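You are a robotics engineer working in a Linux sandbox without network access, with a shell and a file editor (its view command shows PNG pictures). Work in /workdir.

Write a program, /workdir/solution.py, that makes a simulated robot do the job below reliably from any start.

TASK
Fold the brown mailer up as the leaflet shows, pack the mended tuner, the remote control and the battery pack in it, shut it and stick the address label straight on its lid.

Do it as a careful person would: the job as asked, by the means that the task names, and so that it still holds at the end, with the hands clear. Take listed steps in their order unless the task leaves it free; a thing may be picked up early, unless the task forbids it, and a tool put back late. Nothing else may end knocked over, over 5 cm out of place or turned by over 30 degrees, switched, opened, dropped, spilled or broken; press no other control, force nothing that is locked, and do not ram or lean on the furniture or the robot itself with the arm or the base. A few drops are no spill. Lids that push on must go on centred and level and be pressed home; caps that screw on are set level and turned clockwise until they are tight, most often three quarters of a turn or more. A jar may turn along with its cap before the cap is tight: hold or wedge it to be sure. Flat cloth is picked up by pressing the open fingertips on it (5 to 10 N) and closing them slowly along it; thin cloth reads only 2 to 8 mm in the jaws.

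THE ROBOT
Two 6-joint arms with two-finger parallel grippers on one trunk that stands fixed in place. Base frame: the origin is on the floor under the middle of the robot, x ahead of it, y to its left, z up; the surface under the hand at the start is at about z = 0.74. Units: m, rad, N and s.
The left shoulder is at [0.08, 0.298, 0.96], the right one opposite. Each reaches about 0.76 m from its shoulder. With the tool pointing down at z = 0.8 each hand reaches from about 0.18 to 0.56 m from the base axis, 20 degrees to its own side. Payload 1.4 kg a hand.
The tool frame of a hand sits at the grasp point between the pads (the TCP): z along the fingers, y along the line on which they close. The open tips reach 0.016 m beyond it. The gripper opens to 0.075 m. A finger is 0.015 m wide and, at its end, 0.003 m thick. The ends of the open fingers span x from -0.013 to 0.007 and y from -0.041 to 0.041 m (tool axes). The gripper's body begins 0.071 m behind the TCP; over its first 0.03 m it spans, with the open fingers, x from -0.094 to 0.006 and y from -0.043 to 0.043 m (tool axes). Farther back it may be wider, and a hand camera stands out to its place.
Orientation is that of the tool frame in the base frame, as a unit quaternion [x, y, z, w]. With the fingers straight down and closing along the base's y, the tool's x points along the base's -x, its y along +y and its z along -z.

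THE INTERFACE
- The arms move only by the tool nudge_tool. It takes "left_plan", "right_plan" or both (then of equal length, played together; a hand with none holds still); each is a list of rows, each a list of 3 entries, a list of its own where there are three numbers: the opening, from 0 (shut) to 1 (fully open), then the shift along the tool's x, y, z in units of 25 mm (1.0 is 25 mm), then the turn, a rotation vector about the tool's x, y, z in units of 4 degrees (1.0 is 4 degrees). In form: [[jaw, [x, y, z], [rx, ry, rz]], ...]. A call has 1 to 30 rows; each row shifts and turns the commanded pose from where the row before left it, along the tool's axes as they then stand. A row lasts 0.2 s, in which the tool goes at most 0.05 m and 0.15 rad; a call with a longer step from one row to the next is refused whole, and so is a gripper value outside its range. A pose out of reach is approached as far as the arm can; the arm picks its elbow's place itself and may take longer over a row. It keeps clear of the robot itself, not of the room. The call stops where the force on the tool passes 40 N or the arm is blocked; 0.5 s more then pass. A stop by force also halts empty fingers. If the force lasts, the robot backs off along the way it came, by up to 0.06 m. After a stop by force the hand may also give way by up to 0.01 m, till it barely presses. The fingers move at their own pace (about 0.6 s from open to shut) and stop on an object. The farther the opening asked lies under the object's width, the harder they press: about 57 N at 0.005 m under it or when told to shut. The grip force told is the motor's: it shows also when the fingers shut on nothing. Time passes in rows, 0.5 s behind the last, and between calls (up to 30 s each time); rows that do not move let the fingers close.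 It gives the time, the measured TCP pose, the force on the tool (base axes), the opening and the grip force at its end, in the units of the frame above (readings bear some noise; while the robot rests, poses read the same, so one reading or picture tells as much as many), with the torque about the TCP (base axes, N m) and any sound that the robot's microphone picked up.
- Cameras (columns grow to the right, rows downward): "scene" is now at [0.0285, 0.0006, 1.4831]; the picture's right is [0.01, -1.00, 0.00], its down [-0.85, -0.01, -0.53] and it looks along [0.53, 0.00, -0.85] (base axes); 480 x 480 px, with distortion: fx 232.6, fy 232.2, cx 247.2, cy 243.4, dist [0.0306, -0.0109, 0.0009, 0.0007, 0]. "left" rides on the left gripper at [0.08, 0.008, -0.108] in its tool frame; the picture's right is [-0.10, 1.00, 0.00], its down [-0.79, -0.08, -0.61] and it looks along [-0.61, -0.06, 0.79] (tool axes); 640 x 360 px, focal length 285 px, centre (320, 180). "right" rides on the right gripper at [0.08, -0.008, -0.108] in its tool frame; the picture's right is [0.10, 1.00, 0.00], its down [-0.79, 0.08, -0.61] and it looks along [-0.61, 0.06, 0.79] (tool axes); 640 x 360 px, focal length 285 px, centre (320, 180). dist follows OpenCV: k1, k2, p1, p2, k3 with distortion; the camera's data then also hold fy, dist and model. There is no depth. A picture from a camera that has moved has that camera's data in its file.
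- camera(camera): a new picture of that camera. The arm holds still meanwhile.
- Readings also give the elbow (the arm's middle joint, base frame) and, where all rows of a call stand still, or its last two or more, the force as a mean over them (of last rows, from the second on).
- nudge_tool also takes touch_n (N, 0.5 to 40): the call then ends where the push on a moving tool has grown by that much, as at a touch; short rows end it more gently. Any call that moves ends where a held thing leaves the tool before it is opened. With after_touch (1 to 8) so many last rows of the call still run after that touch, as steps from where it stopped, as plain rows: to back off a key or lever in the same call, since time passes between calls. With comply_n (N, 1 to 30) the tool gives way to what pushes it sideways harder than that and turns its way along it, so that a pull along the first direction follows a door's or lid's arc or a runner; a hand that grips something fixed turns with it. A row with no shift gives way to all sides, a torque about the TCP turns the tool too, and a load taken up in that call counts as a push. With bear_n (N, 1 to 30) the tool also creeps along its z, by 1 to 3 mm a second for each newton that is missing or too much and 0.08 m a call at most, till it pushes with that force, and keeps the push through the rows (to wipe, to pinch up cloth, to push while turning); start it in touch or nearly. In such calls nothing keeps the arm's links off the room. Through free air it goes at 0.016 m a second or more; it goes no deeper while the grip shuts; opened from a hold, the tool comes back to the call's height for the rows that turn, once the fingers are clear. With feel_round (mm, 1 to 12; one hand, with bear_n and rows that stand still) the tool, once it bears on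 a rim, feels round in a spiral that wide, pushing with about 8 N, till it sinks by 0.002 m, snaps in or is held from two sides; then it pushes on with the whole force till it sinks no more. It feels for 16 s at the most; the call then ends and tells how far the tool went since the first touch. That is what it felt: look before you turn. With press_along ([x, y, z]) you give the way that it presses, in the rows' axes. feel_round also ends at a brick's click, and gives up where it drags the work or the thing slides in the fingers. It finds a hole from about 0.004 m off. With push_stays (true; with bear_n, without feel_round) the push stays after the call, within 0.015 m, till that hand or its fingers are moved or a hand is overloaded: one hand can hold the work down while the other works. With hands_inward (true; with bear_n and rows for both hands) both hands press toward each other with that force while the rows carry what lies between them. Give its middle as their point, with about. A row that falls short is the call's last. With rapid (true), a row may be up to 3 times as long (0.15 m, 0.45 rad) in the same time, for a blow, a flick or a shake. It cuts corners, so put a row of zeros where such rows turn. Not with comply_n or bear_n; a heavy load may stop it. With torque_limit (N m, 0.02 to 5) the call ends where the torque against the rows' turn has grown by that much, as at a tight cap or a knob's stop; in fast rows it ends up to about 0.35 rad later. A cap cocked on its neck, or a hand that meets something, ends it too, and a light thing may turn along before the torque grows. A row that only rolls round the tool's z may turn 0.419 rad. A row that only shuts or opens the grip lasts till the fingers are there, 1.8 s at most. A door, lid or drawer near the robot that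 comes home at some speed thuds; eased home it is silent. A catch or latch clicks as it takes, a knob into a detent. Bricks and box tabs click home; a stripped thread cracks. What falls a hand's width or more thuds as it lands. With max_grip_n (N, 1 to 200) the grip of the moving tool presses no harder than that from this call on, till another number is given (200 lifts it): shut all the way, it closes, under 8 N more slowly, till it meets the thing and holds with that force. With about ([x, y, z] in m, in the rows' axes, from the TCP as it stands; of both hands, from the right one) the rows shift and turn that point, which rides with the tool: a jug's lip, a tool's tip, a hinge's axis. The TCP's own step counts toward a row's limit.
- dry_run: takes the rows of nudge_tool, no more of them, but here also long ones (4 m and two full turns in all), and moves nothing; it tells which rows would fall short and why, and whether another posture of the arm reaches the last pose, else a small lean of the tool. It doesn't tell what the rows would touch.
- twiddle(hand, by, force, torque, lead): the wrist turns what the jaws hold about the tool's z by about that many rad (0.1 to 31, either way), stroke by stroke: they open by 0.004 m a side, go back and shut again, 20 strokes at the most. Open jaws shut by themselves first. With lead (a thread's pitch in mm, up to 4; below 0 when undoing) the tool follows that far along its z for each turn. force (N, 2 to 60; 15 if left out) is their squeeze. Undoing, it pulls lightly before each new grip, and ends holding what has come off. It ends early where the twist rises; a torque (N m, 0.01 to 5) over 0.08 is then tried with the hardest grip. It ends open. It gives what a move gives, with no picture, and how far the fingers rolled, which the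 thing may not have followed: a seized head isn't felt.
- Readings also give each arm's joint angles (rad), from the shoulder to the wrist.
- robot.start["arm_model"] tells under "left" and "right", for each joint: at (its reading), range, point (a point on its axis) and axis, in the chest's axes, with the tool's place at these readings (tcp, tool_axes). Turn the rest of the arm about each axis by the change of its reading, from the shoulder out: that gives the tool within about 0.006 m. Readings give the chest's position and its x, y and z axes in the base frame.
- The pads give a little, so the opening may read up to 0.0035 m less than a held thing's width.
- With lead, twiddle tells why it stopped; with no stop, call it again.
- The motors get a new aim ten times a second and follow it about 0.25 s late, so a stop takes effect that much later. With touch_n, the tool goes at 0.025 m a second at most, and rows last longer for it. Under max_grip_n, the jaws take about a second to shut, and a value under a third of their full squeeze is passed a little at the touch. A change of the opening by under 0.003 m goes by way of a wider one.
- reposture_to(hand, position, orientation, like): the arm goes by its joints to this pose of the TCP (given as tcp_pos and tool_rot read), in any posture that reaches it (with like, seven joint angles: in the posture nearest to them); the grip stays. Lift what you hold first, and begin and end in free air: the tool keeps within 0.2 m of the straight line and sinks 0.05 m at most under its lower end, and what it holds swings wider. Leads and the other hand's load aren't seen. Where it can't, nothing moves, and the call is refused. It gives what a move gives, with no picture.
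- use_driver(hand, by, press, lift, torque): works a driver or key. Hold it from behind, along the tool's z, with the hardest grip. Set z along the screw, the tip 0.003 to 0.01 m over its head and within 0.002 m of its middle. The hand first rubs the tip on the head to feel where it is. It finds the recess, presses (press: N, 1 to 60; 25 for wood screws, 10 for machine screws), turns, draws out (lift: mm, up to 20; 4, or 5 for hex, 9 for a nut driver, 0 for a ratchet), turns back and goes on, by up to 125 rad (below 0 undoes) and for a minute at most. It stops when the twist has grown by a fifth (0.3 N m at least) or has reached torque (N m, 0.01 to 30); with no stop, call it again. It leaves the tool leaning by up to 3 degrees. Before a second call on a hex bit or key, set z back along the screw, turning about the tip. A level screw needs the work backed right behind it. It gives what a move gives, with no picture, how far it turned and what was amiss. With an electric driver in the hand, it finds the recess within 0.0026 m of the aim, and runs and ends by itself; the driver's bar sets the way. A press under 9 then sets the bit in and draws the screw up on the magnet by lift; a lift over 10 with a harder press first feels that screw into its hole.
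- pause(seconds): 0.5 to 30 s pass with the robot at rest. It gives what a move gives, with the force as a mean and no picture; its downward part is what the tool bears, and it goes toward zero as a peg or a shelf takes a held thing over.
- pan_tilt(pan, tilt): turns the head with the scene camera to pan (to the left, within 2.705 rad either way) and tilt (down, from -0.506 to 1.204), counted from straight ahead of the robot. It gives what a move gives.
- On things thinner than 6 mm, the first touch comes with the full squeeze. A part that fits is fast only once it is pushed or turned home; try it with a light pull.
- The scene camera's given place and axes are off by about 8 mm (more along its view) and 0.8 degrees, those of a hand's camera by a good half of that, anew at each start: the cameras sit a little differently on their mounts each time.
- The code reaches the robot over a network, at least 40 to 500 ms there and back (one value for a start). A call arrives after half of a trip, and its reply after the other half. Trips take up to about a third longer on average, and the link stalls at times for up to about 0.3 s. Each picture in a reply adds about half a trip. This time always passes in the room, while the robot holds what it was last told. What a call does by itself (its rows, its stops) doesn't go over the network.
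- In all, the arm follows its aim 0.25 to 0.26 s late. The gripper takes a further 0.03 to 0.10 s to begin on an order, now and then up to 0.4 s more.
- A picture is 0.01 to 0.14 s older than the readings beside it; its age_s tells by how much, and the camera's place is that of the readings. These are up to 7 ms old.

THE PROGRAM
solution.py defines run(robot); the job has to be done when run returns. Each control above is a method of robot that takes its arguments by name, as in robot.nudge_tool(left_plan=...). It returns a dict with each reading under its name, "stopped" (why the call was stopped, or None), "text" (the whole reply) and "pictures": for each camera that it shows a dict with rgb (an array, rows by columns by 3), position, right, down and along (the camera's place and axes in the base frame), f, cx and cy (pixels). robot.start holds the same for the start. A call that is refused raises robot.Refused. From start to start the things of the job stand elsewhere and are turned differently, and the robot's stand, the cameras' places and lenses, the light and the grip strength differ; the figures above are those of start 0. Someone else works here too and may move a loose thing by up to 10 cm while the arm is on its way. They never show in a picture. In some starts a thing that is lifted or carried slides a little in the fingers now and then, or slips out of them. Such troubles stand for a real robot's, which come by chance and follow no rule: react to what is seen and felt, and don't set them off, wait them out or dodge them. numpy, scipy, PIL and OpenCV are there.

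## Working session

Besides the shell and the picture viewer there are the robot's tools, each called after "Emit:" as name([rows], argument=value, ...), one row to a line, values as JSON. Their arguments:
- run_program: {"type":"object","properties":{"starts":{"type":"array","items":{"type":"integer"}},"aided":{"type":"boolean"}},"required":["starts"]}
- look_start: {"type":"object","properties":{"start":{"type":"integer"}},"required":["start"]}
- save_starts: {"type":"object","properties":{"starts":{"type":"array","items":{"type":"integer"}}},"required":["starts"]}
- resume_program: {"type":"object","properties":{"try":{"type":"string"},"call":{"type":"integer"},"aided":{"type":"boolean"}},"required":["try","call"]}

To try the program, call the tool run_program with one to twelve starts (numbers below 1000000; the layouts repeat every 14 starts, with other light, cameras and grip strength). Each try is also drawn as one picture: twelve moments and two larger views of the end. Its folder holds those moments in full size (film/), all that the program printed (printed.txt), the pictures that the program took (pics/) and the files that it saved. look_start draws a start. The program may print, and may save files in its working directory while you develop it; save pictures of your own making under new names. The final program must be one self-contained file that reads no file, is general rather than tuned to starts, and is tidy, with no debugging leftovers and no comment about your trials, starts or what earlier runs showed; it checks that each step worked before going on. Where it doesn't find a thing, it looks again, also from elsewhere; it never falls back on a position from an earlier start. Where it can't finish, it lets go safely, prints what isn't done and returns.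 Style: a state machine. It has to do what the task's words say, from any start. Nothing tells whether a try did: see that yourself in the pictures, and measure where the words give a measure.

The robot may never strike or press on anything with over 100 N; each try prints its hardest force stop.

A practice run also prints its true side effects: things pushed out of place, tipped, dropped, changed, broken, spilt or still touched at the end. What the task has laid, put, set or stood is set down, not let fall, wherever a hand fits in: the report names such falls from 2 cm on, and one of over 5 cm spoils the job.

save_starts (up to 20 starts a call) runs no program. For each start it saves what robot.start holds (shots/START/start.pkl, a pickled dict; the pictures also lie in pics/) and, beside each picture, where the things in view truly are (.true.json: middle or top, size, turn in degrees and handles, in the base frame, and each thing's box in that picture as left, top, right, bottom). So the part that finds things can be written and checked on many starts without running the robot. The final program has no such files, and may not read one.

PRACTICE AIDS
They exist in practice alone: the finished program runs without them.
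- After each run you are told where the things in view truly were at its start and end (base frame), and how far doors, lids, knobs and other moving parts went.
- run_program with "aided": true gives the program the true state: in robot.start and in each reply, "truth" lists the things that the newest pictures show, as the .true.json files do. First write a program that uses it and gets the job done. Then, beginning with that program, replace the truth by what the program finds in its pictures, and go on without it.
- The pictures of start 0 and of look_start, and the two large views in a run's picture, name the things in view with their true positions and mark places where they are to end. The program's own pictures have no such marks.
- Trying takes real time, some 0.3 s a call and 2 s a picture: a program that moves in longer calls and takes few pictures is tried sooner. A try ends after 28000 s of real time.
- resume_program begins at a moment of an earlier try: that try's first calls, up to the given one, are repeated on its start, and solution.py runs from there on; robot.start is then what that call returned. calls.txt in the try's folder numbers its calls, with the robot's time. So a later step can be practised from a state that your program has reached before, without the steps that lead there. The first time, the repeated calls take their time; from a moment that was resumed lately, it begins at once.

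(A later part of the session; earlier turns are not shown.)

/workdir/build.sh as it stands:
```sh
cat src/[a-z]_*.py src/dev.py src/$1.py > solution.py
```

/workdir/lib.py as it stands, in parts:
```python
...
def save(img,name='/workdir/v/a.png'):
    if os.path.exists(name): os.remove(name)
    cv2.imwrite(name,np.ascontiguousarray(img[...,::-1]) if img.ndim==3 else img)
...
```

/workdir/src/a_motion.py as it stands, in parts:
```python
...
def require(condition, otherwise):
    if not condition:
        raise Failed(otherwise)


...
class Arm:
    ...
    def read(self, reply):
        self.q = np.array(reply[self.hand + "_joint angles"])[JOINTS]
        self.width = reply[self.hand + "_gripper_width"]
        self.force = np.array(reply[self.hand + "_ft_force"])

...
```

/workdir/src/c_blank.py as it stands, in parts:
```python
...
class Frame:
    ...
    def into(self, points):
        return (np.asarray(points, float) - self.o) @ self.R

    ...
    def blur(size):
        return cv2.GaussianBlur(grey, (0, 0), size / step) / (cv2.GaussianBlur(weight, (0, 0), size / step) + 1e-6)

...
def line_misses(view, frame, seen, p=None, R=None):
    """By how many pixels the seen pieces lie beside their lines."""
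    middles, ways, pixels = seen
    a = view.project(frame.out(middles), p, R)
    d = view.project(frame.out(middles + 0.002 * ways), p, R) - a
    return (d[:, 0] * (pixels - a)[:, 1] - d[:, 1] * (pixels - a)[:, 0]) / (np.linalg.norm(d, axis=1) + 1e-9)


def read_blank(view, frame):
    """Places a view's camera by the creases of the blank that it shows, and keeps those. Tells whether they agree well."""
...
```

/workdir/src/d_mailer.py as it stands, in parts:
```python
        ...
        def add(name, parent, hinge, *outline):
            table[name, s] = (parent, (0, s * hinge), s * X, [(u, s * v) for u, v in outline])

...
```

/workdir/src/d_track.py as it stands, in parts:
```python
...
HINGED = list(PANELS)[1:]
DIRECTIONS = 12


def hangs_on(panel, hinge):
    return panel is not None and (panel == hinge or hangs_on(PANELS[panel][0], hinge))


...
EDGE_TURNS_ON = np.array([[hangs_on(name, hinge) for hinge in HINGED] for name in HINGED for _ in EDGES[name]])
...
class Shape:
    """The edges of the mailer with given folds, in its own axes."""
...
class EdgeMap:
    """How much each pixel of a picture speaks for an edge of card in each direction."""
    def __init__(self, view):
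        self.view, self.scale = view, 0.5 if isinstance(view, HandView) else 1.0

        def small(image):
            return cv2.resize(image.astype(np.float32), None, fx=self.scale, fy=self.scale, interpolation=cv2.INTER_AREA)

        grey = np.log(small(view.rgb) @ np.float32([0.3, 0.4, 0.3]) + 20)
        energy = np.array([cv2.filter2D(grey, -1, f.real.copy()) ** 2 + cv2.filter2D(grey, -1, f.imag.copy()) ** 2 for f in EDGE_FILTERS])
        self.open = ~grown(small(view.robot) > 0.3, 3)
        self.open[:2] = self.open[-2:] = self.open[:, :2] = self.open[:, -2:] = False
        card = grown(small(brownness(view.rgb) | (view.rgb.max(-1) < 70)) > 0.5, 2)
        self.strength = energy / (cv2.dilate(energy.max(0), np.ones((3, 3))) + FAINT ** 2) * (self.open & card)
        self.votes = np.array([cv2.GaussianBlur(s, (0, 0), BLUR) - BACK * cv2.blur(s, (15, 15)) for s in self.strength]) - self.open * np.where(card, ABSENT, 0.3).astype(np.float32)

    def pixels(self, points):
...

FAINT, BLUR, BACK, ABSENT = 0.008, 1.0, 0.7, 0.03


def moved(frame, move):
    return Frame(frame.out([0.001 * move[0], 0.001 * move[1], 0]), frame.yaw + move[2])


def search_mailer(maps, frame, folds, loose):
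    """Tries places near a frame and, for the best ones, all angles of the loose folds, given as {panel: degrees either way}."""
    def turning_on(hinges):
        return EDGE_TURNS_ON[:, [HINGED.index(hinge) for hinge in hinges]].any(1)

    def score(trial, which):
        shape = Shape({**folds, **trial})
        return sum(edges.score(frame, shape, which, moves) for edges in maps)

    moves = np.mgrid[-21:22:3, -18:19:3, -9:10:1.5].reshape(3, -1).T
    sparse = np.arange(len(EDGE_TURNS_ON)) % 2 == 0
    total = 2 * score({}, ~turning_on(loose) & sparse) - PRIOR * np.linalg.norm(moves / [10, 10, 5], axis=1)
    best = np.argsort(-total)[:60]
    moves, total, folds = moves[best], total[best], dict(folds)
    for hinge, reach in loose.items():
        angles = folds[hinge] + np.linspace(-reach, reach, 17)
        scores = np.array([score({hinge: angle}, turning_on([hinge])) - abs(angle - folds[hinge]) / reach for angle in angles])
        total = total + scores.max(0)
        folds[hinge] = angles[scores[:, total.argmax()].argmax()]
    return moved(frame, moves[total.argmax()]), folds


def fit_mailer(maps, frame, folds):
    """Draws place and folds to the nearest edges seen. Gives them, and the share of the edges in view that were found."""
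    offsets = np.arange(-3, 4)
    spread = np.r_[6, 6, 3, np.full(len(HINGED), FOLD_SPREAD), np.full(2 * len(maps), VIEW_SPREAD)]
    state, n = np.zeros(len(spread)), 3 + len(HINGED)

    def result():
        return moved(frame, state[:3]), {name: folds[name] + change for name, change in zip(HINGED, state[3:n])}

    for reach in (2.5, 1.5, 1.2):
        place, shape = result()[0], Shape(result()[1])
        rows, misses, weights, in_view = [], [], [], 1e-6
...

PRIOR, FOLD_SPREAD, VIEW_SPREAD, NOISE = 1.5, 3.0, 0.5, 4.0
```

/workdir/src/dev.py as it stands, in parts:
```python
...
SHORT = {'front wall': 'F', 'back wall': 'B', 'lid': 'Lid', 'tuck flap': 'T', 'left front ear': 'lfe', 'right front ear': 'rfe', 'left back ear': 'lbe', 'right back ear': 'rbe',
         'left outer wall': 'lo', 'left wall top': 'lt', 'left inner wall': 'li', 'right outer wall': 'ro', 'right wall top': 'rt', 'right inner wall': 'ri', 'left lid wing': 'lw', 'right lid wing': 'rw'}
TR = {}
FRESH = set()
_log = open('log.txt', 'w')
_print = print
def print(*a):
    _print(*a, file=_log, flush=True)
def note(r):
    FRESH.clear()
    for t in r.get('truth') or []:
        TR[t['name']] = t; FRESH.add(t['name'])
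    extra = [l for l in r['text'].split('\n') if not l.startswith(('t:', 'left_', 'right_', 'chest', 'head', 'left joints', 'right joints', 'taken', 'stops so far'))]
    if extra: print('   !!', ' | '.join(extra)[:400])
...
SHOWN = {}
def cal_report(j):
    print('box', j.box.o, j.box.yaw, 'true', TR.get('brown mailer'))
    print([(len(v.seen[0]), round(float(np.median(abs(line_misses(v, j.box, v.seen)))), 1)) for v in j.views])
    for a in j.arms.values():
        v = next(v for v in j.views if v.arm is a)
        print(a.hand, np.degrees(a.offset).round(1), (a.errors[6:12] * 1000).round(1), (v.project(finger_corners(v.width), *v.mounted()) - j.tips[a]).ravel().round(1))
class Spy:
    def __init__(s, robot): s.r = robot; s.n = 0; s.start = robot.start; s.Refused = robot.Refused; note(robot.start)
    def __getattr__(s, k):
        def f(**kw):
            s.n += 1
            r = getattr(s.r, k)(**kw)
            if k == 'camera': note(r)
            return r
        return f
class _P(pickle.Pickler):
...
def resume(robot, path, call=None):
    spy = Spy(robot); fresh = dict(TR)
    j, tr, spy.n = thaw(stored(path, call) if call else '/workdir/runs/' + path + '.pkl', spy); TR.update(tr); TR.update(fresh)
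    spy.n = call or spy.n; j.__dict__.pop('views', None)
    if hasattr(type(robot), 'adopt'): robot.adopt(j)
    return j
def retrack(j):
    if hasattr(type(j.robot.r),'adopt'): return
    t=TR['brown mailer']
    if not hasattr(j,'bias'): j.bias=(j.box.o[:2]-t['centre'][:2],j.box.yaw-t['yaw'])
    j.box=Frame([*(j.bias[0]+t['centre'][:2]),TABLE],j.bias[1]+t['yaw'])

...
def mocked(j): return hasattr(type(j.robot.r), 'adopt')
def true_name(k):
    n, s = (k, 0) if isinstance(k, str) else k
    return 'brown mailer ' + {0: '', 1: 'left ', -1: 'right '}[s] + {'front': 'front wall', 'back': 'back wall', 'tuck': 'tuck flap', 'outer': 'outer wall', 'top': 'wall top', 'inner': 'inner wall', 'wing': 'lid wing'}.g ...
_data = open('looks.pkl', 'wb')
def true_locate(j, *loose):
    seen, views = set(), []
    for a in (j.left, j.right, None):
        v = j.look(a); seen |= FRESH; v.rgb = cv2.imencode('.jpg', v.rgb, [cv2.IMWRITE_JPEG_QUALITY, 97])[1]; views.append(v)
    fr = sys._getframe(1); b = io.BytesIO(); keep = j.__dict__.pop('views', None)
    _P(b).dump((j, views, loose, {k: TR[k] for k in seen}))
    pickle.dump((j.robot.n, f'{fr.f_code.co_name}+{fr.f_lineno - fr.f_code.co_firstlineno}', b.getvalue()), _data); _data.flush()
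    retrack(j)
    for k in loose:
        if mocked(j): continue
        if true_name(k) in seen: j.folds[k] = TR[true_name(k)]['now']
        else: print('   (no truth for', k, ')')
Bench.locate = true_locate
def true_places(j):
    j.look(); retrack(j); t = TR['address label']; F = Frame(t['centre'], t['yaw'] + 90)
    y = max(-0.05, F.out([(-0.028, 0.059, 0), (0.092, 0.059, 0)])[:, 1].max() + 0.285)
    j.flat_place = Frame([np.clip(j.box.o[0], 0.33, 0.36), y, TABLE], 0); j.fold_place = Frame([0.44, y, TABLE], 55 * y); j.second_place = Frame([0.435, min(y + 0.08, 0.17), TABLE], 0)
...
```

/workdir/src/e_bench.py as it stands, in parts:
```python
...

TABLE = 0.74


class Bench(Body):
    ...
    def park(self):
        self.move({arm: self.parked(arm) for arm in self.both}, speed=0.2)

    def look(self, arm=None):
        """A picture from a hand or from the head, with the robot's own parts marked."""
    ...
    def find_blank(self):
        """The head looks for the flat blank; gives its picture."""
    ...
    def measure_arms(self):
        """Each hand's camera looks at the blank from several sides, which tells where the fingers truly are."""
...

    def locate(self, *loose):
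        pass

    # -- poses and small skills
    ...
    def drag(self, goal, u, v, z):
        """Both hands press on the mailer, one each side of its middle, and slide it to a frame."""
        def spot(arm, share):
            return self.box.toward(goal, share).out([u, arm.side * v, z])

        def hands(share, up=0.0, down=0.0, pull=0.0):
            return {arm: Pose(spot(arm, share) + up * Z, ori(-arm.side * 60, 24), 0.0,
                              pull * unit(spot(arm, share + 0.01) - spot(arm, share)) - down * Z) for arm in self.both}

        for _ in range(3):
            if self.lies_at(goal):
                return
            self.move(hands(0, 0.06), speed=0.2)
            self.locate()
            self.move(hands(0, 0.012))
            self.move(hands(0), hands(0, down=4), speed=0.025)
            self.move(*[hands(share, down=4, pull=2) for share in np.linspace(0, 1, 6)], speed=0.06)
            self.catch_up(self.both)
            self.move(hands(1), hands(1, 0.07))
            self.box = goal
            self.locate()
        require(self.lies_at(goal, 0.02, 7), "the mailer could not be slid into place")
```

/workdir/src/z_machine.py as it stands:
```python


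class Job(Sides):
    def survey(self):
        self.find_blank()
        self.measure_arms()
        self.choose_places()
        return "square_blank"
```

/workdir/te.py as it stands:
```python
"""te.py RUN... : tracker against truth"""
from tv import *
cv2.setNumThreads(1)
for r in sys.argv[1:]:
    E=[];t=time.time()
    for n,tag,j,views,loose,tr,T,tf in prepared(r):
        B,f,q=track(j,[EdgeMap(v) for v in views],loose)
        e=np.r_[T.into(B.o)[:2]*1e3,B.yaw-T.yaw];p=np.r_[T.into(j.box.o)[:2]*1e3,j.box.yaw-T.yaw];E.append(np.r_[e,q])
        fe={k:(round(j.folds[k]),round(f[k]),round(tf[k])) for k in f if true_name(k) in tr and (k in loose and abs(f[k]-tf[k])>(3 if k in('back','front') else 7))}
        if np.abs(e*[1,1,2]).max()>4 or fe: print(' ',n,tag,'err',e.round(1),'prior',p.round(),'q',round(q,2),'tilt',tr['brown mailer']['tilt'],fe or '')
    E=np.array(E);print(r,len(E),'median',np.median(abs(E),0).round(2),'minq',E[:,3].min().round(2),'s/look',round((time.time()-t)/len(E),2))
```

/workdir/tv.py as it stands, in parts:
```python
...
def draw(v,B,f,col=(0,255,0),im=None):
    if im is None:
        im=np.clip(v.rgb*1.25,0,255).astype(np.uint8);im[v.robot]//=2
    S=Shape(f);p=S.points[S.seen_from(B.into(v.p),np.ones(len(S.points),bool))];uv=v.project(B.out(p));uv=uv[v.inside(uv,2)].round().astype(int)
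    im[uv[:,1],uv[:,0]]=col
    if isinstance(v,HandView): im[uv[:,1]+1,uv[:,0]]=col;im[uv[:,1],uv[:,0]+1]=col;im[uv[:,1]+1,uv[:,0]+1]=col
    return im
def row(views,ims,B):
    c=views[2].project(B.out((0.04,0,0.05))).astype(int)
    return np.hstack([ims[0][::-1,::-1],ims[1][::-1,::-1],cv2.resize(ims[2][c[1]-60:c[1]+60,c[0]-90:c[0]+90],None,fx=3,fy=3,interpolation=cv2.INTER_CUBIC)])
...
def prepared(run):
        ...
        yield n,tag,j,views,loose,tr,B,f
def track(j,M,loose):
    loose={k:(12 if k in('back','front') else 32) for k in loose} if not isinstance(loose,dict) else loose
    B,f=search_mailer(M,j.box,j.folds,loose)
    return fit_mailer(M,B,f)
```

```bash
cd /workdir; cat mock.py; cat lg.sh ends.sh
```

```text
"""Kinematic stand-in for the robot: catches crashes and reach problems offline."""
import sys, pickle, json, runpy, os, numpy as np
from scipy.spatial.transform import Rotation as Rot
sys.path.insert(0,'/workdir/src')
import kin
class Mock:
    class Refused(Exception): pass
    def __init__(s,n):
        s.start=pickle.load(open(f'/workdir/shots/{n}/start.pkl','rb'))
        T={}
        for c in ['scene','left','right']:
            for t in json.load(open(f'/workdir/shots/{n}/pics/000_{c}.true.json'))['things']: T[t['name']]=t
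        s.truth=list(T.values()); s.start['truth']=s.truth
        s.K={h:kin.Kin(s.start,h) for h in('left','right')}
        s.q={h:k.q0.copy() for h,k in s.K.items()}; s.qc={h:k.q0.copy() for h,k in s.K.items()}
        s.c={h:k.fk(k.q0) for h,k in s.K.items()}; s.w={h:0.075 for h in s.K}; s.t=0; s.calls=0
    def adopt(s,j):
        s.j=j;s.truth=[]
        for h,a in j.arms.items():
            s.q[h]=a.q.copy();s.qc[h]=a.q.copy();s.c[h]=(a.sent.p.copy(),a.sent.R.copy())
    def rep(s):
        r={'stopped':None,'text':'t: 0','t':s.t,'truth':s.truth,'pictures':{}}
        for h in s.K:
            r[h+'_joint angles']=list(np.insert(s.q[h],2,0)); r[h+'_gripper_width']=s.w[h]; r[h+'_ft_force']=[0,0,0]; r[h+'_torque']=[0,0,0]; r[h+'_gripper_force']=0
            p,R=s.K[h].fk(s.q[h]); r[h+'_tcp_pos']=list(p); r[h+'_tool_rot']=list(Rot.from_matrix(R).as_quat())
        return r
    def nudge_tool(s,**kw):
        s.calls+=1
        n=max(len(kw.get(h+'_plan',[])) for h in s.K);assert n<=30;worst={}
        for i in range(n):
            for h in s.K:
                if not kw.get(h+'_plan'): continue
                j,d,w=kw[h+'_plan'][i]
                d=np.array(d)*0.025;w=np.radians(np.array(w)*4)
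                assert np.linalg.norm(d)<=0.05 and np.linalg.norm(w)<=0.15 and 0<=j<=1
                p,R=s.c[h]; s.c[h]=(p+R@d,R@Rot.from_rotvec(w).as_matrix()); s.w[h]=j*0.075
                s.qc[h],e=s.K[h].ik(*s.c[h],s.qc[h],8)
                f=np.array([0.005,0.0165+0.016*np.sin(s.qc[h][1]),0.0175,0.015,0.0125,0.0125])
                s.q[h]=np.clip(s.q[h],s.qc[h]-f,s.qc[h]+f)
            for k,v in s.margins(kw,i==n-1).items(): worst[k]=min(v,worst.get(k,1))
        w=' '.join(f'{k}:{v*1000:.0f}' for k,v in worst.items() if v<(-0.012 if 'body' in k else 0.012 if k=='arms' else 0))
        if w: s.say('   !! margin',w)
        s.t+=0.2*n+0.9
        for h in s.K: s.q[h]=s.j.arms[h].q_goal.copy()
        return s.rep()
    def margins(s,kw,last):
        S={};o={};D=lambda a,b:np.linalg.norm(a[:,None]-b,axis=2).min()
        slab=lambda v:np.hypot(np.maximum(v[:,0]-0.15,0),np.maximum(np.maximum(v[:,2]-0.89,0.81-v[:,2]),0)).min()
        def sk(h,q):
            p,R,pts,_=s.K[h].fk(q,True)
            return (np.vstack([np.linspace(pts[i],pts[i+1],12) for i in (2,3,4)]),np.linspace(pts[5],p,8),(p+R@[0.085,0,-0.119])[None])
        for h in s.K:
            S[h]=sk(h,s.qc[h]);o[h[0]+'body']=min(slab(S[h][0])-0.068,slab(S[h][2])-0.03)
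        P=[(S['left'],S['right'])]+[(S[h],sk(k,s.j.arms[k].q_goal)) for h,k in (('left','right'),('right','left')) if kw.get(h+'_plan') and (last or not kw.get(k+'_plan'))]
        o['arms']=min(D(a[0],b[0]) for a,b in P)-0.1;o['hand-arm']=min(min(D(a[0],b[1]),D(a[1],b[0])) for a,b in P)-0.09;o['cam-arm']=min(min(D(a[0],b[2]),D(a[2],b[0])) for a,b in P)-0.06
        return o
    def pause(s,seconds): s.t+=seconds; return s.rep()
    def reposture_to(s,**k): return s.rep()
    def pan_tilt(s,**k): return s.rep()
    def camera(s,camera): return {'stopped':None,'text':'taken','truth':s.truth,'pictures':{camera:s.start['pictures'][camera]}}
if __name__=='__main__':
    np.seterr(all="ignore")
    os.makedirs('/tmp/mock'+sys.argv[1],exist_ok=True); os.chdir('/tmp/mock'+sys.argv[1])
    m=Mock(int(sys.argv[1])); g={'__name__':'sol'}; exec(compile(open('/workdir/solution.py').read(),'/workdir/solution.py','exec'),g)
    def measure(j):
        t=g['TR']['brown mailer'];j.box=g['Frame']([*t['centre'][:2],.74],t['yaw']+90)
    g['Job'].measure_arms=measure; g['cal_report']=lambda j:0
    m.say=g['print'];init=g['Body'].__init__
    def hook(j,r): m.j=j;init(j,r)
    g['Body'].__init__=hook
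    sys.path.insert(0,'/workdir');import clear
    OBS=clear.obstacles(int(sys.argv[1]))
    mv=g['Body'].move;aims=g['Arm'].aims;rec={}
    def aims2(a,poses,lead):
        q=a.q_goal
        for p in poses: q=a.solve(p.p,p.R,q)[0];rec.setdefault(a,[]).append((q,p.jaw))
        return aims(a,poses,lead)
    mv=g['_move']
    def move(j,*k,**o):
        rec.clear();r=mv(j,*k,**o);n=max(len(v) for v in rec.values());worst=(99,)
        for i in sorted(set(list(range(0,n,2))+[n-1])):
            st=[rec[a][i] if a in rec else (a.q_goal,a.goal.jaw) for a in j.arms.values()]
            if np.linalg.norm(np.subtract(*[a.fk(q)[0] for a,(q,w) in zip(j.arms.values(),st)]))>0.4: continue
            c=clear.near(*[{k:v[::2] for k,v in clear.armparts(a,q,w).items()} for a,(q,w) in zip(j.arms.values(),st)],0.012)
            if c: worst=min(worst,c[0]+(f'{i+1}/{n}',))
        if worst[0]<99: m.say('   !! hands',*worst)
        worst=(99,)
        for a,v in rec.items():
            for i in sorted(set(list(range(0,n,3))+[n-1])):
                c=clear.room({k:p[::2] for k,p in clear.armparts(a,*v[i]).items()},OBS,0.008)
                if c: worst=min(worst,c[0]+(a.hand[0],f'{i+1}/{n}',))
        if worst[0]<99: m.say('   !! room',*worst)
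        return r
    g['_move']=move;g['Arm'].aims=aims2
    if 'resume(robot' in open('/workdir/solution.py').read().split('def run(')[-1]: m.start['truth']=[]
    g['run'](m)
    print('time',round(m.t),'calls',m.calls); out=[]
    for l in open('log.txt'):
        if '!!' in l: out.append(l.strip()[3:80].replace('margin ',''))
        elif out: print(l.split(':')[0].strip()[:36],'<-','; '.join(out));out=[]
    if out: print('end <-','; '.join(out))
#!/bin/bash
# lg.sh FROM [TO] [starts...] : part of the last run's logs
n=${RUN:-$(ls -d /workdir/runs/* | tail -1 | xargs basename | cut -d_ -f1)}; a=$1; b=${2:-ZZZ}; shift; shift
for r in $( [ $# -gt 0 ] && for s in "$@"; do echo /workdir/runs/${n}_start$s; done || ls -d /workdir/runs/${n}_*); do echo "== $(basename $r)"; sed -n "/$a/,/$b/p" $r/log.txt | cut -c1-200; done
#!/bin/bash
n=${RUN:-$(ls -d /workdir/runs/* | tail -1 | xargs basename | cut -d_ -f1)}
for r in /workdir/runs/${n}_*; do echo "== $(basename $r): $(grep '^## [a-z]' $r/log.txt | tail -1)"; tail -${1:-8} $r/log.txt | cut -c1-200; done
```

```bash
cd /workdir; ls -la runs/08*/looks.pkl | awk '{print $5,$9}' | tr '\n' ' '; (python3 te.py 083_start9 083_start5 > /tmp/a.txt &  python3 te.py 083_start12 081_start6 > /tmp/b.txt; wait); cat /tmp/a.txt /tmp/b.txt | cut -c1-170
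```

```text
2767252 runs/080_start0/looks.pkl 4452740 runs/080_start5/looks.pkl 9439769 runs/080_start6/looks.pkl 5786727 runs/080_start9/looks.pkl 6190336 runs/081_start0/looks.pkl 6322040 runs/081_start10/looks.pkl 4685395 runs/081_start12/looks.pkl 4726268 runs/081_start5/looks.pkl 9997587 runs/081_start6/looks.pkl 8473241 runs/081_start9/looks.pkl 4438380 runs/082_start0/looks.pkl 4011208 runs/082_start10/looks.pkl 4176603 runs/082_start12/looks.pkl 4209044 runs/082_start5/looks.pkl 3218444 runs/082_start9/looks.pkl 9551327 runs/083_start0/looks.pkl 7708103 runs/083_start12/looks.pkl 7216355 runs/083_start5/looks.pkl 9130672 runs/083_start9/looks.pkl 0 runs/084_start5/looks.pkl 0 runs/085_start5/looks.pkl 0 runs/086_start5/looks.pkl 2812652 runs/087_start5/looks.pkl 3038708 runs/088_start0/looks.pkl 3321289 runs/089_start12/looks.pkl   96 raise_front_wall+15 err [1.3 0.2 0.2] prior [15.  2.  1.] q 0.41 tilt 1 {'back': (84, 79, 75)}
  124 fold_ear+8 err [ 1.9 -0.4 -0.5] prior [ 0.  0. -0.] q 0.45 tilt 0 {'back': (70, 73, 70)}
  134 hold_right_ears+6 err [ 2.3  0.5 -0.6] prior [ 0.  0. -0.] q 0.4 tilt 0 {'back': (70, 72, 69)}
  143 square_back_wall+8 err [ 2.7  0.8 -0.1] prior [ 1. -1. -0.] q 0.4 tilt 0 {'back': (69, 68, 64)}
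  148 square_back_wall+14 err [ 0.8 -2.   0.4] prior [ 3. -2. -2.] q 0.41 tilt 0 {'back': (89, 88, 85)}
  156 square_back_wall+14 err [ 2.3  1.4 -0.2] prior [ 2. -2. -1.] q 0.4 tilt 1 {'back': (86, 91, 88)}
  163 square_back_wall+23 err [ 0.2  3.  -0.4] prior [ 1. -0. -0.] q 0.39 tilt 0 {'back': (88, 91, 88)}
  168 fold_ear+8 err [-0.3  2.6 -0.3] prior [ 0.  0. -0.] q 0.4 tilt 0 {'back': (88, 92, 88)}
  180 fold_ear+8 err [-1.2  0.4  0. ] prior [ 0.  0. -0.] q 0.42 tilt 0 {'back': (88, 93, 89)}
  190 fold_ear+8 err [2. 1. 0.] prior [ 0.  0. -0.] q 0.39 tilt 0 {'back': (89, 92, 89)}
  304 leave_walls+3 err [ 6.7  3.8 -0.8] prior [-0. 11. -5.] q 0.33 tilt 0 
083_start9 41 median [0.94 0.68 0.29 0.39] minq 0.27 s/look 0.41
  102 set_back_wall+19 err [-0.2 -1.1  0.2] prior [24. -1.  2.] q 0.38 tilt 0 {'back': (72, 71, 67)}
  112 raise_front_wall+15 err [ 3.  -2.4 -0.5] prior [15. -2. -0.] q 0.34 tilt 1 {'back': (84, 83, 79)}
  206 raise_side+14 err [-6.1 -0.4 -0.7] prior [ 8.  9. -3.] q 0.45 tilt 0 
083_start5 28 median [1.15 0.78 0.2  0.43] minq 0.34 s/look 0.45
  173 square_back_wall+14 err [ 1.4 -2.2 -0.4] prior [ 5. -3. -3.] q 0.36 tilt 1 {'back': (89, 81, 76)}
  178 square_back_wall+14 err [-0.6  0.5 -0.6] prior [ 2. -2. -1.] q 0.31 tilt 2 {'back': (76, 88, 78)}
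  183 square_back_wall+14 err [ 0.3 -1.7 -1.4] prior [ 6. -2. -3.] q 0.31 tilt 1 {'back': (78, 90, 87)}
  203 fold_ear+13 err [-4.7 -1.5 -2. ] prior [ 0.  1. -1.] q 0.33 tilt 0 
  223 raise_side+14 err [-3.4 -1.8  0.7] prior [ 9.  6. -3.] q 0.27 tilt 0 {('outer', 1): (38, 18, 38)}
  233 roll_side+19 err [ 2.9 -2.2  0.7] prior [ 0.  0. -0.] q 0.36 tilt 0 {('top', 1): (60, 59, 26)}
083_start12 30 median [0.97 0.8  0.32 0.38] minq 0.27 s/look 0.46
  62 bend_wing+5 err [3.6 0.2 0.5] prior [0. 0. 0.] q 0.41 tilt 0 {('wing', 1): (0, -26, 0)}
  111 raise_front_wall+15 err [ 1.  -4.4  1.4] prior [11.  0. -1.] q 0.37 tilt 2 
  159 square_back_wall+8 err [ 0.5 -4.9  1.2] prior [ 5. -4. -2.] q 0.37 tilt 0 
  181 fold_ear+13 err [ 2.2 -5.9  1.4] prior [ 1. -0.  0.] q 0.38 tilt 0 
  195 raise_side+9 err [ 0.1  6.  -0.2] prior [ 0.  0. -1.] q 0.35 tilt 0 
  227 change_sides+3 err [14.7 -1.6  1.8] prior [-0. -1.  0.] q 0.27 tilt 0 
  247 fold_ear+13 err [20.9  2.   2.6] prior [0. 0. 0.] q 0.25 tilt 0 {('front ear', -1): (88, 88, 96)}
  257 fold_ear+13 err [13.2  3.3 -2.4] prior [-1.  0.  0.] q 0.24 tilt 0 
  267 raise_side+14 err [20.3  5.7 -1.2] prior [  7. -14.   1.] q 0.27 tilt 0 {('outer', -1): (38, 22, 31)}
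  273 roll_side+16 err [13.6  1.3  1.2] prior [-1.  1.  0.] q 0.27 tilt 0 
  284 latch_side+3 err [-2.6 -5.  -1.1] prior [ 0.  0. -1.] q 0.44 tilt 0 
  294 leave_walls+3 err [3.9 1.5 3.8] prior [-18.  11.   7.] q 0.25 tilt 0 
081_start6 39 median [1.27 1.45 0.83 0.39] minq 0.24 s/look 0.42
```

```bash
cd /workdir; cat > /tmp/t1.py <<'E'
import sys; sys.path.insert(0,'/workdir')
from tv import *
rows=[]
for run,ns in (('083_start9',(163,)),('081_start6',(247,))):
  for n,tag,j,views,loose,tr,T,tf in prepared(run):
    if n in ns:
        B,f,q=track(j,[EdgeMap(v) for v in views],loose)
        print(n,{k:(round(j.folds[k]),round(f[k]),round(tf[k])) for k in f})
        rows.append(row(views,[draw(v,B,f,(255,0,0),draw(v,T,tf)) for v in views],T))
save(np.vstack(rows))
E
python3 /tmp/t1.py
```

```text
163 {'front': (92, 90, 88), 'back': (88, 91, 88), 'lid': (-7, -4, -7), 'tuck': (0, 1, 0), ('front ear', 1): (0, 0, 0), ('back ear', 1): (0, -1, 0), ('outer', 1): (0, 1, 0), ('top', 1): (0, 1, 1), ('inner', 1): (0, 0, 1), ('wing', 1): (-3, -3, 0), ('front ear', -1): (93, 95, 90), ('back ear', -1): (63, 63, 90), ('outer', -1): (0, 1, 1), ('top', -1): (0, 0, 0), ('inner', -1): (0, 0, 0), ('wing', -1): (0, 0, 0)}
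247 {'front': (91, 91, 91), 'back': (90, 91, 90), 'lid': (1, 1, 1), 'tuck': (0, -3, 0), ('front ear', 1): (91, 91, 90), ('back ear', 1): (91, 91, 91), ('outer', 1): (90, 91, 90), ('top', 1): (90, 90, 89), ('inner', 1): (90, 90, 92), ('wing', 1): (1, 1, 130), ('front ear', -1): (88, 88, 96), ('back ear', -1): (60, 60, 60), ('outer', -1): (0, 2, 0), ('top', -1): (0, -1, 1), ('inner', -1): (0, -1, 1), ('wing', -1): (0, 0, 0)}
```

View /workdir/v/a.png

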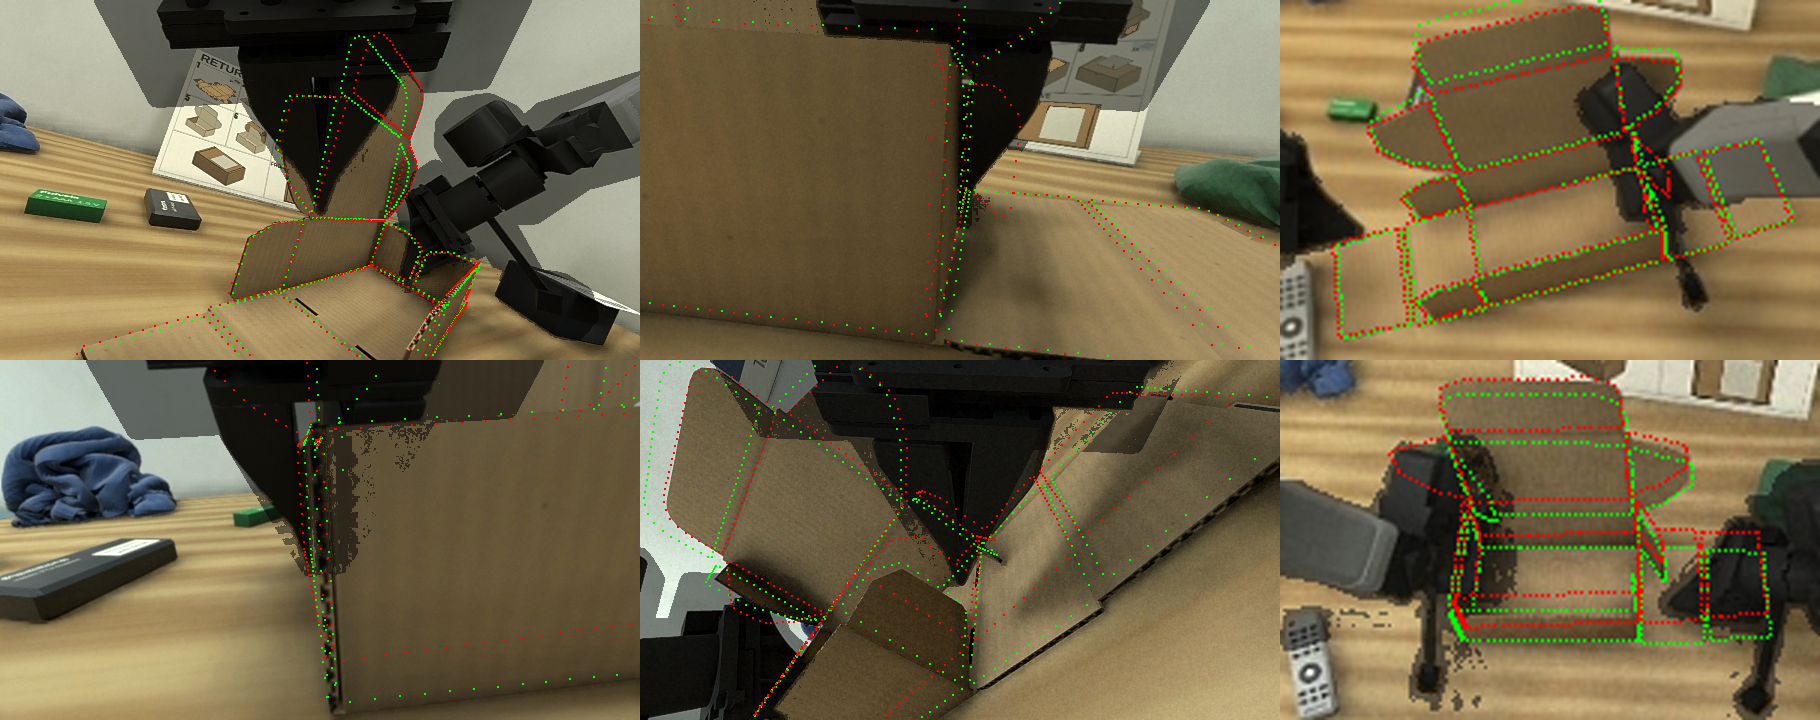

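```bash
cd /workdir; python3 - <<'E'
import re
s=open('src/d_track.py').read()
a=s.index('def search_mailer'); b=s.index('def fit_mailer')
s=s[:a]+'''def search_mailer(maps, frame, folds, loose, moves=NEAR_MOVES):
    """Tries moves from a frame and, for the best ones, all angles of the loose folds, given as {panel: degrees either way}."""
    def turning_on(hinges):
        return EDGE_TURNS_ON[:, [HINGED.index(hinge) for hinge in hinges]].any(1)

    def score(trial, which):
        shape = Shape({**folds, **trial})
        under_table = shape.points[which, 2].min() < -0.003
        return sum(edges.score(frame, shape, which, moves) for edges in maps) - 100 * under_table

    sparse = np.arange(len(EDGE_TURNS_ON)) % 2 == 0
    total = 2 * score({}, ~turning_on(loose) & sparse) - PRIOR * np.minimum(np.linalg.norm(moves / [10, 10, 5], axis=1), 4)
    best = np.union1d(np.argsort(-total)[:60], np.argsort(-total - 2 * score({}, turning_on(loose) & sparse))[:40])
    moves, total, folds = moves[best], total[best], dict(folds)
    for hinge in sorted(loose, key=HINGED.index):
        changes = np.linspace(-1, 1, 2 * int(np.clip(loose[hinge] / 1.5, 3, 8)) + 1)
        angles = folds[hinge] + loose[hinge] * changes
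        which = turning_on([hinge]) & ~turning_on([other for other in loose if other != hinge and hangs_on(other, hinge)])
        scores = np.array([score({hinge: angle}, which) - abs(change) for angle, change in zip(angles, changes)])
        total = total + scores.max(0)
        folds[hinge] = angles[scores[:, total.argmax()].argmax()]
    return moved(frame, moves[total.argmax()]), folds


'''+s[b:]
s=s.replace("DIRECTIONS = 12\n","""DIRECTIONS = 12
NEAR_MOVES = np.mgrid[-21:22:3, -18:19:3, -9:10:1.5].reshape(3, -1).T  # mm along u and v, degrees
FAR_MOVES = np.mgrid[-110:111:5, -110:111:5, -24:25:3].reshape(3, -1).T
""")
open('src/d_track.py','w').write(s)
s=open('tv.py').read()
s=s[:s.index('def track')]+'''def track(j,M,loose):
    loose={'back':6,**{k:(12 if k in('back','front') else 32) for k in loose}} if not isinstance(loose,dict) else loose
    B,f=search_mailer(M,j.box,j.folds,loose)
    return fit_mailer(M,B,f)
'''
open('tv.py','w').write(s)
s=open('te.py').read()
s=s.replace("    E=[];","    E=[];lid=None;").replace("        B,f,q=track(","        if lid is not None and j.folds['lid']==was: was,j.folds['lid']=j.folds['lid'],lid\n        else: was=j.folds['lid']\n        B,f,q=track(").replace("        e=np.r_","        lid=f['lid'];e=np.r_").replace("fe or '')","fe or '','lid',round(lid),tr.get('brown mailer lid',{}).get('now'))")
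open('te.py','w').write(s)
E
(python3 te.py 083_start9 083_start5 > /tmp/a.txt &  python3 te.py 083_start12 081_start6 > /tmp/b.txt; wait); cat /tmp/a.txt /tmp/b.txt | cut -c1-170
```

```text
  96 raise_front_wall+15 err [1.3 0.2 0.2] prior [15.  2.  1.] q 0.41 tilt 1 {'back': (84, 79, 75)} lid -2 6.3
  304 leave_walls+3 err [ 7.1  3.3 -1. ] prior [-0. 11. -5.] q 0.37 tilt 0  lid 1 None
083_start9 41 median [0.76 0.71 0.3  0.42] minq 0.37 s/look 0.58
  102 set_back_wall+19 err [-0.2 -1.1  0.1] prior [24. -1.  2.] q 0.38 tilt 0 {'back': (72, 71, 67)} lid 5 10.6
  112 raise_front_wall+15 err [ 3.  -2.4 -0.5] prior [15. -2. -0.] q 0.34 tilt 1 {'back': (84, 83, 79)} lid -5 1.9
083_start5 28 median [1.05 0.8  0.15 0.44] minq 0.34 s/look 0.37
  173 square_back_wall+14 err [ 1.4 -2.3 -0.3] prior [ 5. -3. -3.] q 0.35 tilt 1 {'back': (89, 82, 76)} lid -6 5.4
  178 square_back_wall+14 err [0.9 0.6 0.1] prior [ 2. -2. -1.] q 0.34 tilt 2 {'back': (76, 87, 78)} lid -4 8.4
  233 roll_side+19 err [ 1.8 -0.6  0.7] prior [ 0.  0. -0.] q 0.35 tilt 0 {('top', 1): (60, 56, 26)} lid -1 None
083_start12 30 median [0.83 0.78 0.35 0.39] minq 0.34 s/look 0.43
  111 raise_front_wall+15 err [ 1.  -4.4  1.4] prior [11.  0. -1.] q 0.37 tilt 2  lid 2 3.8
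  146 fold_ear+13 err [-2.3 -1.1  0.1] prior [-1.  0.  0.] q 0.42 tilt 0 {('back ear', -1): (62, 30, 60)} lid 1 None
  159 square_back_wall+8 err [ 0.4 -4.9  1.2] prior [ 5. -4. -2.] q 0.37 tilt 0  lid 1 0.0
  191 fold_ear+13 err [ 3.5 -1.9  3. ] prior [-2.  1.  1.] q 0.33 tilt 0  lid 0 None
  195 raise_side+9 err [ 0.2  6.  -0.2] prior [ 0.  0. -1.] q 0.35 tilt 0  lid 0 None
  247 fold_ear+13 err [-3.5  0.2  0.5] prior [0. 0. 0.] q 0.42 tilt 0 {('front ear', -1): (88, 84, 96)} lid -1 None
  267 raise_side+14 err [-5.   0.3  1.1] prior [  7. -14.   1.] q 0.42 tilt 0 {('outer', -1): (38, 38, 31)} lid 0 None
  294 leave_walls+3 err [ 4.5 -4.2  0.1] prior [-18.  11.   7.] q 0.32 tilt 0  lid -2 None
081_start6 39 median [1.8  0.98 0.62 0.39] minq 0.32 s/look 0.39
```

```bash
cd /workdir; python3 - <<'E'
s=open('src/d_track.py').read()
s=s.replace("- abs(change) for","- FOLD_PRIOR * abs(change) for").replace("PRIOR, FOLD_SPREAD, VIEW_SPREAD, NOISE = 1.5, 3.0, 0.5, 4.0","PRIOR, FOLD_SPREAD, VIEW_SPREAD, NOISE, FOLD_PRIOR = 1.5, 3.0, 0.5, 4.0, 1.0")
open('src/d_track.py','w').write(s)
E
cat > tt.py <<'E'
"""tt.py 'A=..;B=..' ... : tracker variants, summarised"""
from tv import *
import tv
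cv2.setNumThreads(1)
runs=sys.argv[1].split(',');variants=sys.argv[2:]
base={k:getattr(lib,k) for k in 'PRIOR FOLD_SPREAD VIEW_SPREAD NOISE FOLD_PRIOR'.split()};base['LID']=0
res={v:[] for v in variants};fe={v:{'back':[],'other':[]} for v in variants}
for r in runs:
    lid={v:None for v in variants};was=None
    for n,tag,j,views,loose,tr,T,tf in prepared(r):
        M=[EdgeMap(v) for v in views];same=j.folds['lid']==was;was=j.folds['lid']
        for v in variants:
            lib.__dict__.update(base);exec(v,lib.__dict__)
            j.folds['lid']=lid[v] if same else was
            L={'back':6,**{k:(12 if k in('back','front') else 32) for k in loose}}
            if lib.LID and 'back' in loose: L['lid']=lib.LID
            B,f,q=track(j,M,L);lid[v]=f['lid']
            res[v].append(np.r_[T.into(B.o)[:2]*1e3,B.yaw-T.yaw,q])
            for k in loose:
                if true_name(k) in tr and k[0]!='top': fe[v]['back' if k=='back' else 'other'].append(f[k]-tf[k])
for v in variants:
    E=np.array(res[v]);print(v,'rms',np.sqrt((E**2).mean(0)).round(2),'max',abs(E).max(0).round(1),{k:(np.sqrt(np.mean(np.square(x))).round(1),np.abs(x).max().round()) for k,x in fe[v].items()})
E
V="pass FOLD_PRIOR=2.5 FOLD_PRIOR=2.5;FOLD_SPREAD=7 FOLD_PRIOR=2.5;LID=14 FOLD_PRIOR=2.5;FOLD_SPREAD=7;LID=14"
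(python3 tt.py 083_start9,083_start5 $V > /tmp/a.txt &  python3 tt.py 083_start12,081_start6 $V > /tmp/b.txt; wait); cat /tmp/a.txt /tmp/b.txt | sed 's/np.float64//g' | cut -c1-190
```

```text
pass rms [1.63 1.17 0.43 0.43] max [7.1 3.3 1.2 0.5] {'back': ((1.5), (4.0)), 'other': ((1.4), (4.0))}
FOLD_PRIOR=2.5 rms [1.63 1.17 0.43 0.43] max [7.1 3.3 1.2 0.5] {'back': ((1.5), (4.0)), 'other': ((1.4), (4.0))}
FOLD_PRIOR=2.5;FOLD_SPREAD=7 rms [1.54 1.3  0.42 0.44] max [6.8 4.6 1.1 0.5] {'back': ((1.1), (2.0)), 'other': ((1.5), (4.0))}
FOLD_PRIOR=2.5;LID=14 rms [1.49 1.36 0.45 0.43] max [7.1 4.3 1.2 0.5] {'back': ((1.2), (3.0)), 'other': ((1.4), (4.0))}
FOLD_PRIOR=2.5;FOLD_SPREAD=7;LID=14 rms [1.42 1.32 0.43 0.44] max [6.7 4.6 1.  0.5] {'back': ((1.1), (2.0)), 'other': ((1.3), (3.0))}
pass rms [1.87 1.81 0.8  0.4 ] max [5.  6.  3.  0.5] {'back': ((2.5), (9.0)), 'other': ((6.6), (29.0))}
FOLD_PRIOR=2.5 rms [1.83 1.65 0.83 0.4 ] max [5.  6.  3.  0.5] {'back': ((2.4), (9.0)), 'other': ((3.2), (13.0))}
FOLD_PRIOR=2.5;FOLD_SPREAD=7 rms [2.   1.52 0.73 0.41] max [5.6 4.4 2.  0.5] {'back': ((2.2), (4.0)), 'other': ((2.1), (7.0))}
FOLD_PRIOR=2.5;LID=14 rms [1.9  1.74 0.79 0.4 ] max [5.  6.  2.3 0.5] {'back': ((2.5), (6.0)), 'other': ((3.2), (12.0))}
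FOLD_PRIOR=2.5;FOLD_SPREAD=7;LID=14 rms [1.92 1.66 0.76 0.41] max [5.6 6.2 1.9 0.5] {'back': ((2.4), (7.0)), 'other': ((1.6), (5.0))}
```

```bash
cd /workdir; python3 - <<'E'
s=open('src/d_track.py').read()
s=s.replace("FOLD_PRIOR * abs","2.5 * abs").replace("PRIOR * np.minimum","1.5 * np.minimum").replace("FOLD_SPREAD)","7)").replace("VIEW_SPREAD)","0.5)").replace("NOISE *","4 *")
s=s.replace("FAINT ** 2","0.008 ** 2").replace("""        self.votes = np.array([cv2.GaussianBlur(s, (0, 0), BLUR) - BACK * cv2.blur(s, (15, 15)) for s in self.strength]) - self.open * np.where(card, ABSENT, 0.3).astype(np.float32)
""","""        self.votes = np.array([cv2.GaussianBlur(s, (0, 0), 1.0) - 0.7 * cv2.blur(s, (15, 15)) for s in self.strength])
        self.votes -= self.open * np.where(card, 0.03, 0.3)
""").replace("FAINT, BLUR, BACK, ABSENT = 0.008, 1.0, 0.7, 0.03\n\n\n","")
s=s[:s.index("PRIOR, FOLD_SPREAD")]+'''def track_mailer(views, frame, folds, loose):
    """The mailer's frame and folds and how well they fit; where they fit badly nearby, the last view is searched far around."""
    maps = [EdgeMap(view) for view in views]
    near = fit_mailer(maps, *search_mailer(maps, frame, folds, loose))
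    if near[2] > 0.33:
        return near
    elsewhere = search_mailer(maps[-1:], frame, folds, {}, FAR_MOVES)[0]
    far = fit_mailer(maps, *search_mailer(maps, elsewhere, folds, loose))
    return far if far[2] > near[2] + 0.04 else near
'''
s=s.replace("under_table = shape.points[which, 2].min() < -0.003","under_table = (shape.points[which, 2] < -0.003).any()")
open('src/d_track.py','w').write(s)
s=open('src/e_bench.py').read()
s=s.replace('''    def locate(self, *loose):
        pass
''','''    def measure_head(self, earlier):
        """Places the head's camera by the blank, which must not have moved since an earlier picture."""
        view = self.look()
        require(read_blank(view, self.box) and np.median(np.abs(line_misses(view, self.box, earlier.seen))) < 0.6,
                "the mailer moved while the arms were measured")
        self.head = view.p, view.R

    def locate(self, *loose, within=0.05):
        """Looks where the mailer lies and how its free panels stand; the loose ones may be far from where they are expected."""
        before, reach = self.box, {"back": 6, **{panel: 12 if panel in ("back", "front") else 32 for panel in loose}}
        frame, folds, fit = track_mailer([self.look(arm) for arm in (*self.both, None)], self.box, self.folds, reach)
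        require(fit > 0.2, "the mailer does not look as it should")
        self.box = frame
        self.folds.update({panel: folds[panel] for panel in (*FREE_PANELS, *loose)})
        require(np.linalg.norm(frame.o - before.o) < within, "the mailer has moved")
''').replace("TABLE = 0.74\n",'TABLE = 0.74\nFREE_PANELS = ("front", "back", "lid", "tuck", ("wing", 1), ("wing", -1))\n')
s=s.replace("""            self.box = goal
            self.locate()""","""            self.box = goal
            self.locate(within=0.2)""")
open('src/e_bench.py','w').write(s)
open('src/z_machine.py','w').write('''

class Job(Sides):
    def survey(self):
        first_view = self.find_blank()
        self.measure_arms()
        self.measure_head(first_view)
        self.choose_places()
        return "square_blank"
''')
s=open('src/dev.py').read()
a=s.index('def true_locate'); b=s.index('def true_places')
s=s[:a]+'''_track, _locate = track_mailer, Bench.locate
def locate(j, *loose, **kw):
    global track_mailer
    if mocked(j): return
    fr = sys._getframe(1); tag = f'{fr.f_code.co_name}+{fr.f_lineno - fr.f_code.co_firstlineno}'; SEEN.clear()
    def track_mailer(views, frame, folds, reach):
        t0 = time.process_time(); B, f, q = _track(views, frame, folds, reach); t0 = time.process_time() - t0
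        for v in views: v.rgb = cv2.imencode('.jpg', v.rgb, [cv2.IMWRITE_JPEG_QUALITY, 97])[1]; v.robot = None
        b = io.BytesIO(); _P(b).dump((j, views, loose, {k: TR[k] for k in SEEN})); pickle.dump((j.robot.n, tag, b.getvalue()), _data); _data.flush()
        s = ''
        if 'brown mailer' in SEEN:
            t = TR['brown mailer']; T = Frame([*(t['centre'][:2] + j.bias[0]), TABLE], t['yaw'] + j.bias[1])
            s = 'err(%.0f,%.0f,%.1f) ' % (*T.into(B.o)[:2] * 1e3, B.yaw - T.yaw)
        tf = {k: TR[true_name(k)]['now'] for k in f if true_name(k) in SEEN}
        print(f'   LOOK#{j.robot.n} {tag} q{q:.2f} {t0:.1f}s mv(%.0f,%.0f,%.0f)' % (*frame.into(B.o)[:2] * 1e3, B.yaw - frame.yaw), s + ' '.join(f"{SHORT[true_name(k)[13:]]}={f[k]:.0f}" + (f'/{tf[k]:.0f}' if k in tf else '') for k in f if k in loose or k in FREE_PANELS and abs(f[k] - tf.get(k, folds[k])) > 4))
        return B, f, q
    _locate(j, *loose, **kw)
Bench.locate = locate
'''+s[b:]
s=s.replace("FRESH = set()\n","FRESH = set(); SEEN = set()\n").replace("FRESH.add(t['name'])","FRESH.add(t['name']); SEEN.add(t['name'])")
a=s.index('def cal_report'); b=s.index('class Spy')
s=s[:a]+s[b:]
s=s.replace("    j.look(); retrack(j); t = TR['address label']","    t = TR['brown mailer']; j.bias = (j.box.o[:2] - t['centre'][:2], j.box.yaw - t['yaw']); print('bias', j.bias, [np.degrees(a.offset).round(1) for a in j.both])\n    t = TR['address label']")
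s=s.replace("spy.n = call or spy.n; j.__dict__.pop('views', None)","spy.n = call or spy.n")
open('src/dev.py','w').write(s)
s=open('mock.py').read()
s=s.replace("g['Job'].measure_arms=measure; g['cal_report']=lambda j:0","g['Job'].measure_arms=measure; g['Job'].find_blank=lambda j:j.park(); g['Job'].measure_head=lambda j,v:0; g['Job'].settle=lambda j:0")
open('mock.py','w').write(s)
E
bash build.sh exp60; cat src/exp60.py; python3 mock.py 9 | tail -12
```

```text
def run(robot):
    machine(Job(Spy(robot)),'survey',('pack',))
#32 raise_back_wall+11 <- miss left 3 [ -13   38   91   73   33 -112]
#39 set_back_wall+20 <- room 5 cam feeder r 19/21
#40 set_back_wall+21 <- miss left 28 [  -8   24  109   53   43 -112]; room 7 cam feeder r 1/15
#41 set_back_wall+22 <- miss left 23 [ -13   48   74   82   33 -110]
#42 set_back_wall+24 <- miss left 6 [ -12   54   63   82   32 -105]
#43 set_back_wall+25 <- miss left 3 [-12  55  61  82  31 -99]
#44 set_back_wall+26 <- miss left 10 [-13   9 116  48  51 -79]
#46 raise_front_wall+16 <- miss right 16 [ 29  62  24  64  46 -47]
#49 raise_front_wall+19 <- miss left 2 [ 28  22 169 -64  78 -64]; miss right 13 [ 18  64  46  51  24 -61]
#50 raise_front_wall+20 <- miss left 5 [ 27  22 169 -62  78 -65]
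#52 raise_front_wall+24 <- miss right 4 [ 18  76  24  63  23 -56]
#72 square_back_wall+11 <- miss left 2 [ -15   53   71   82   21 -112]
```

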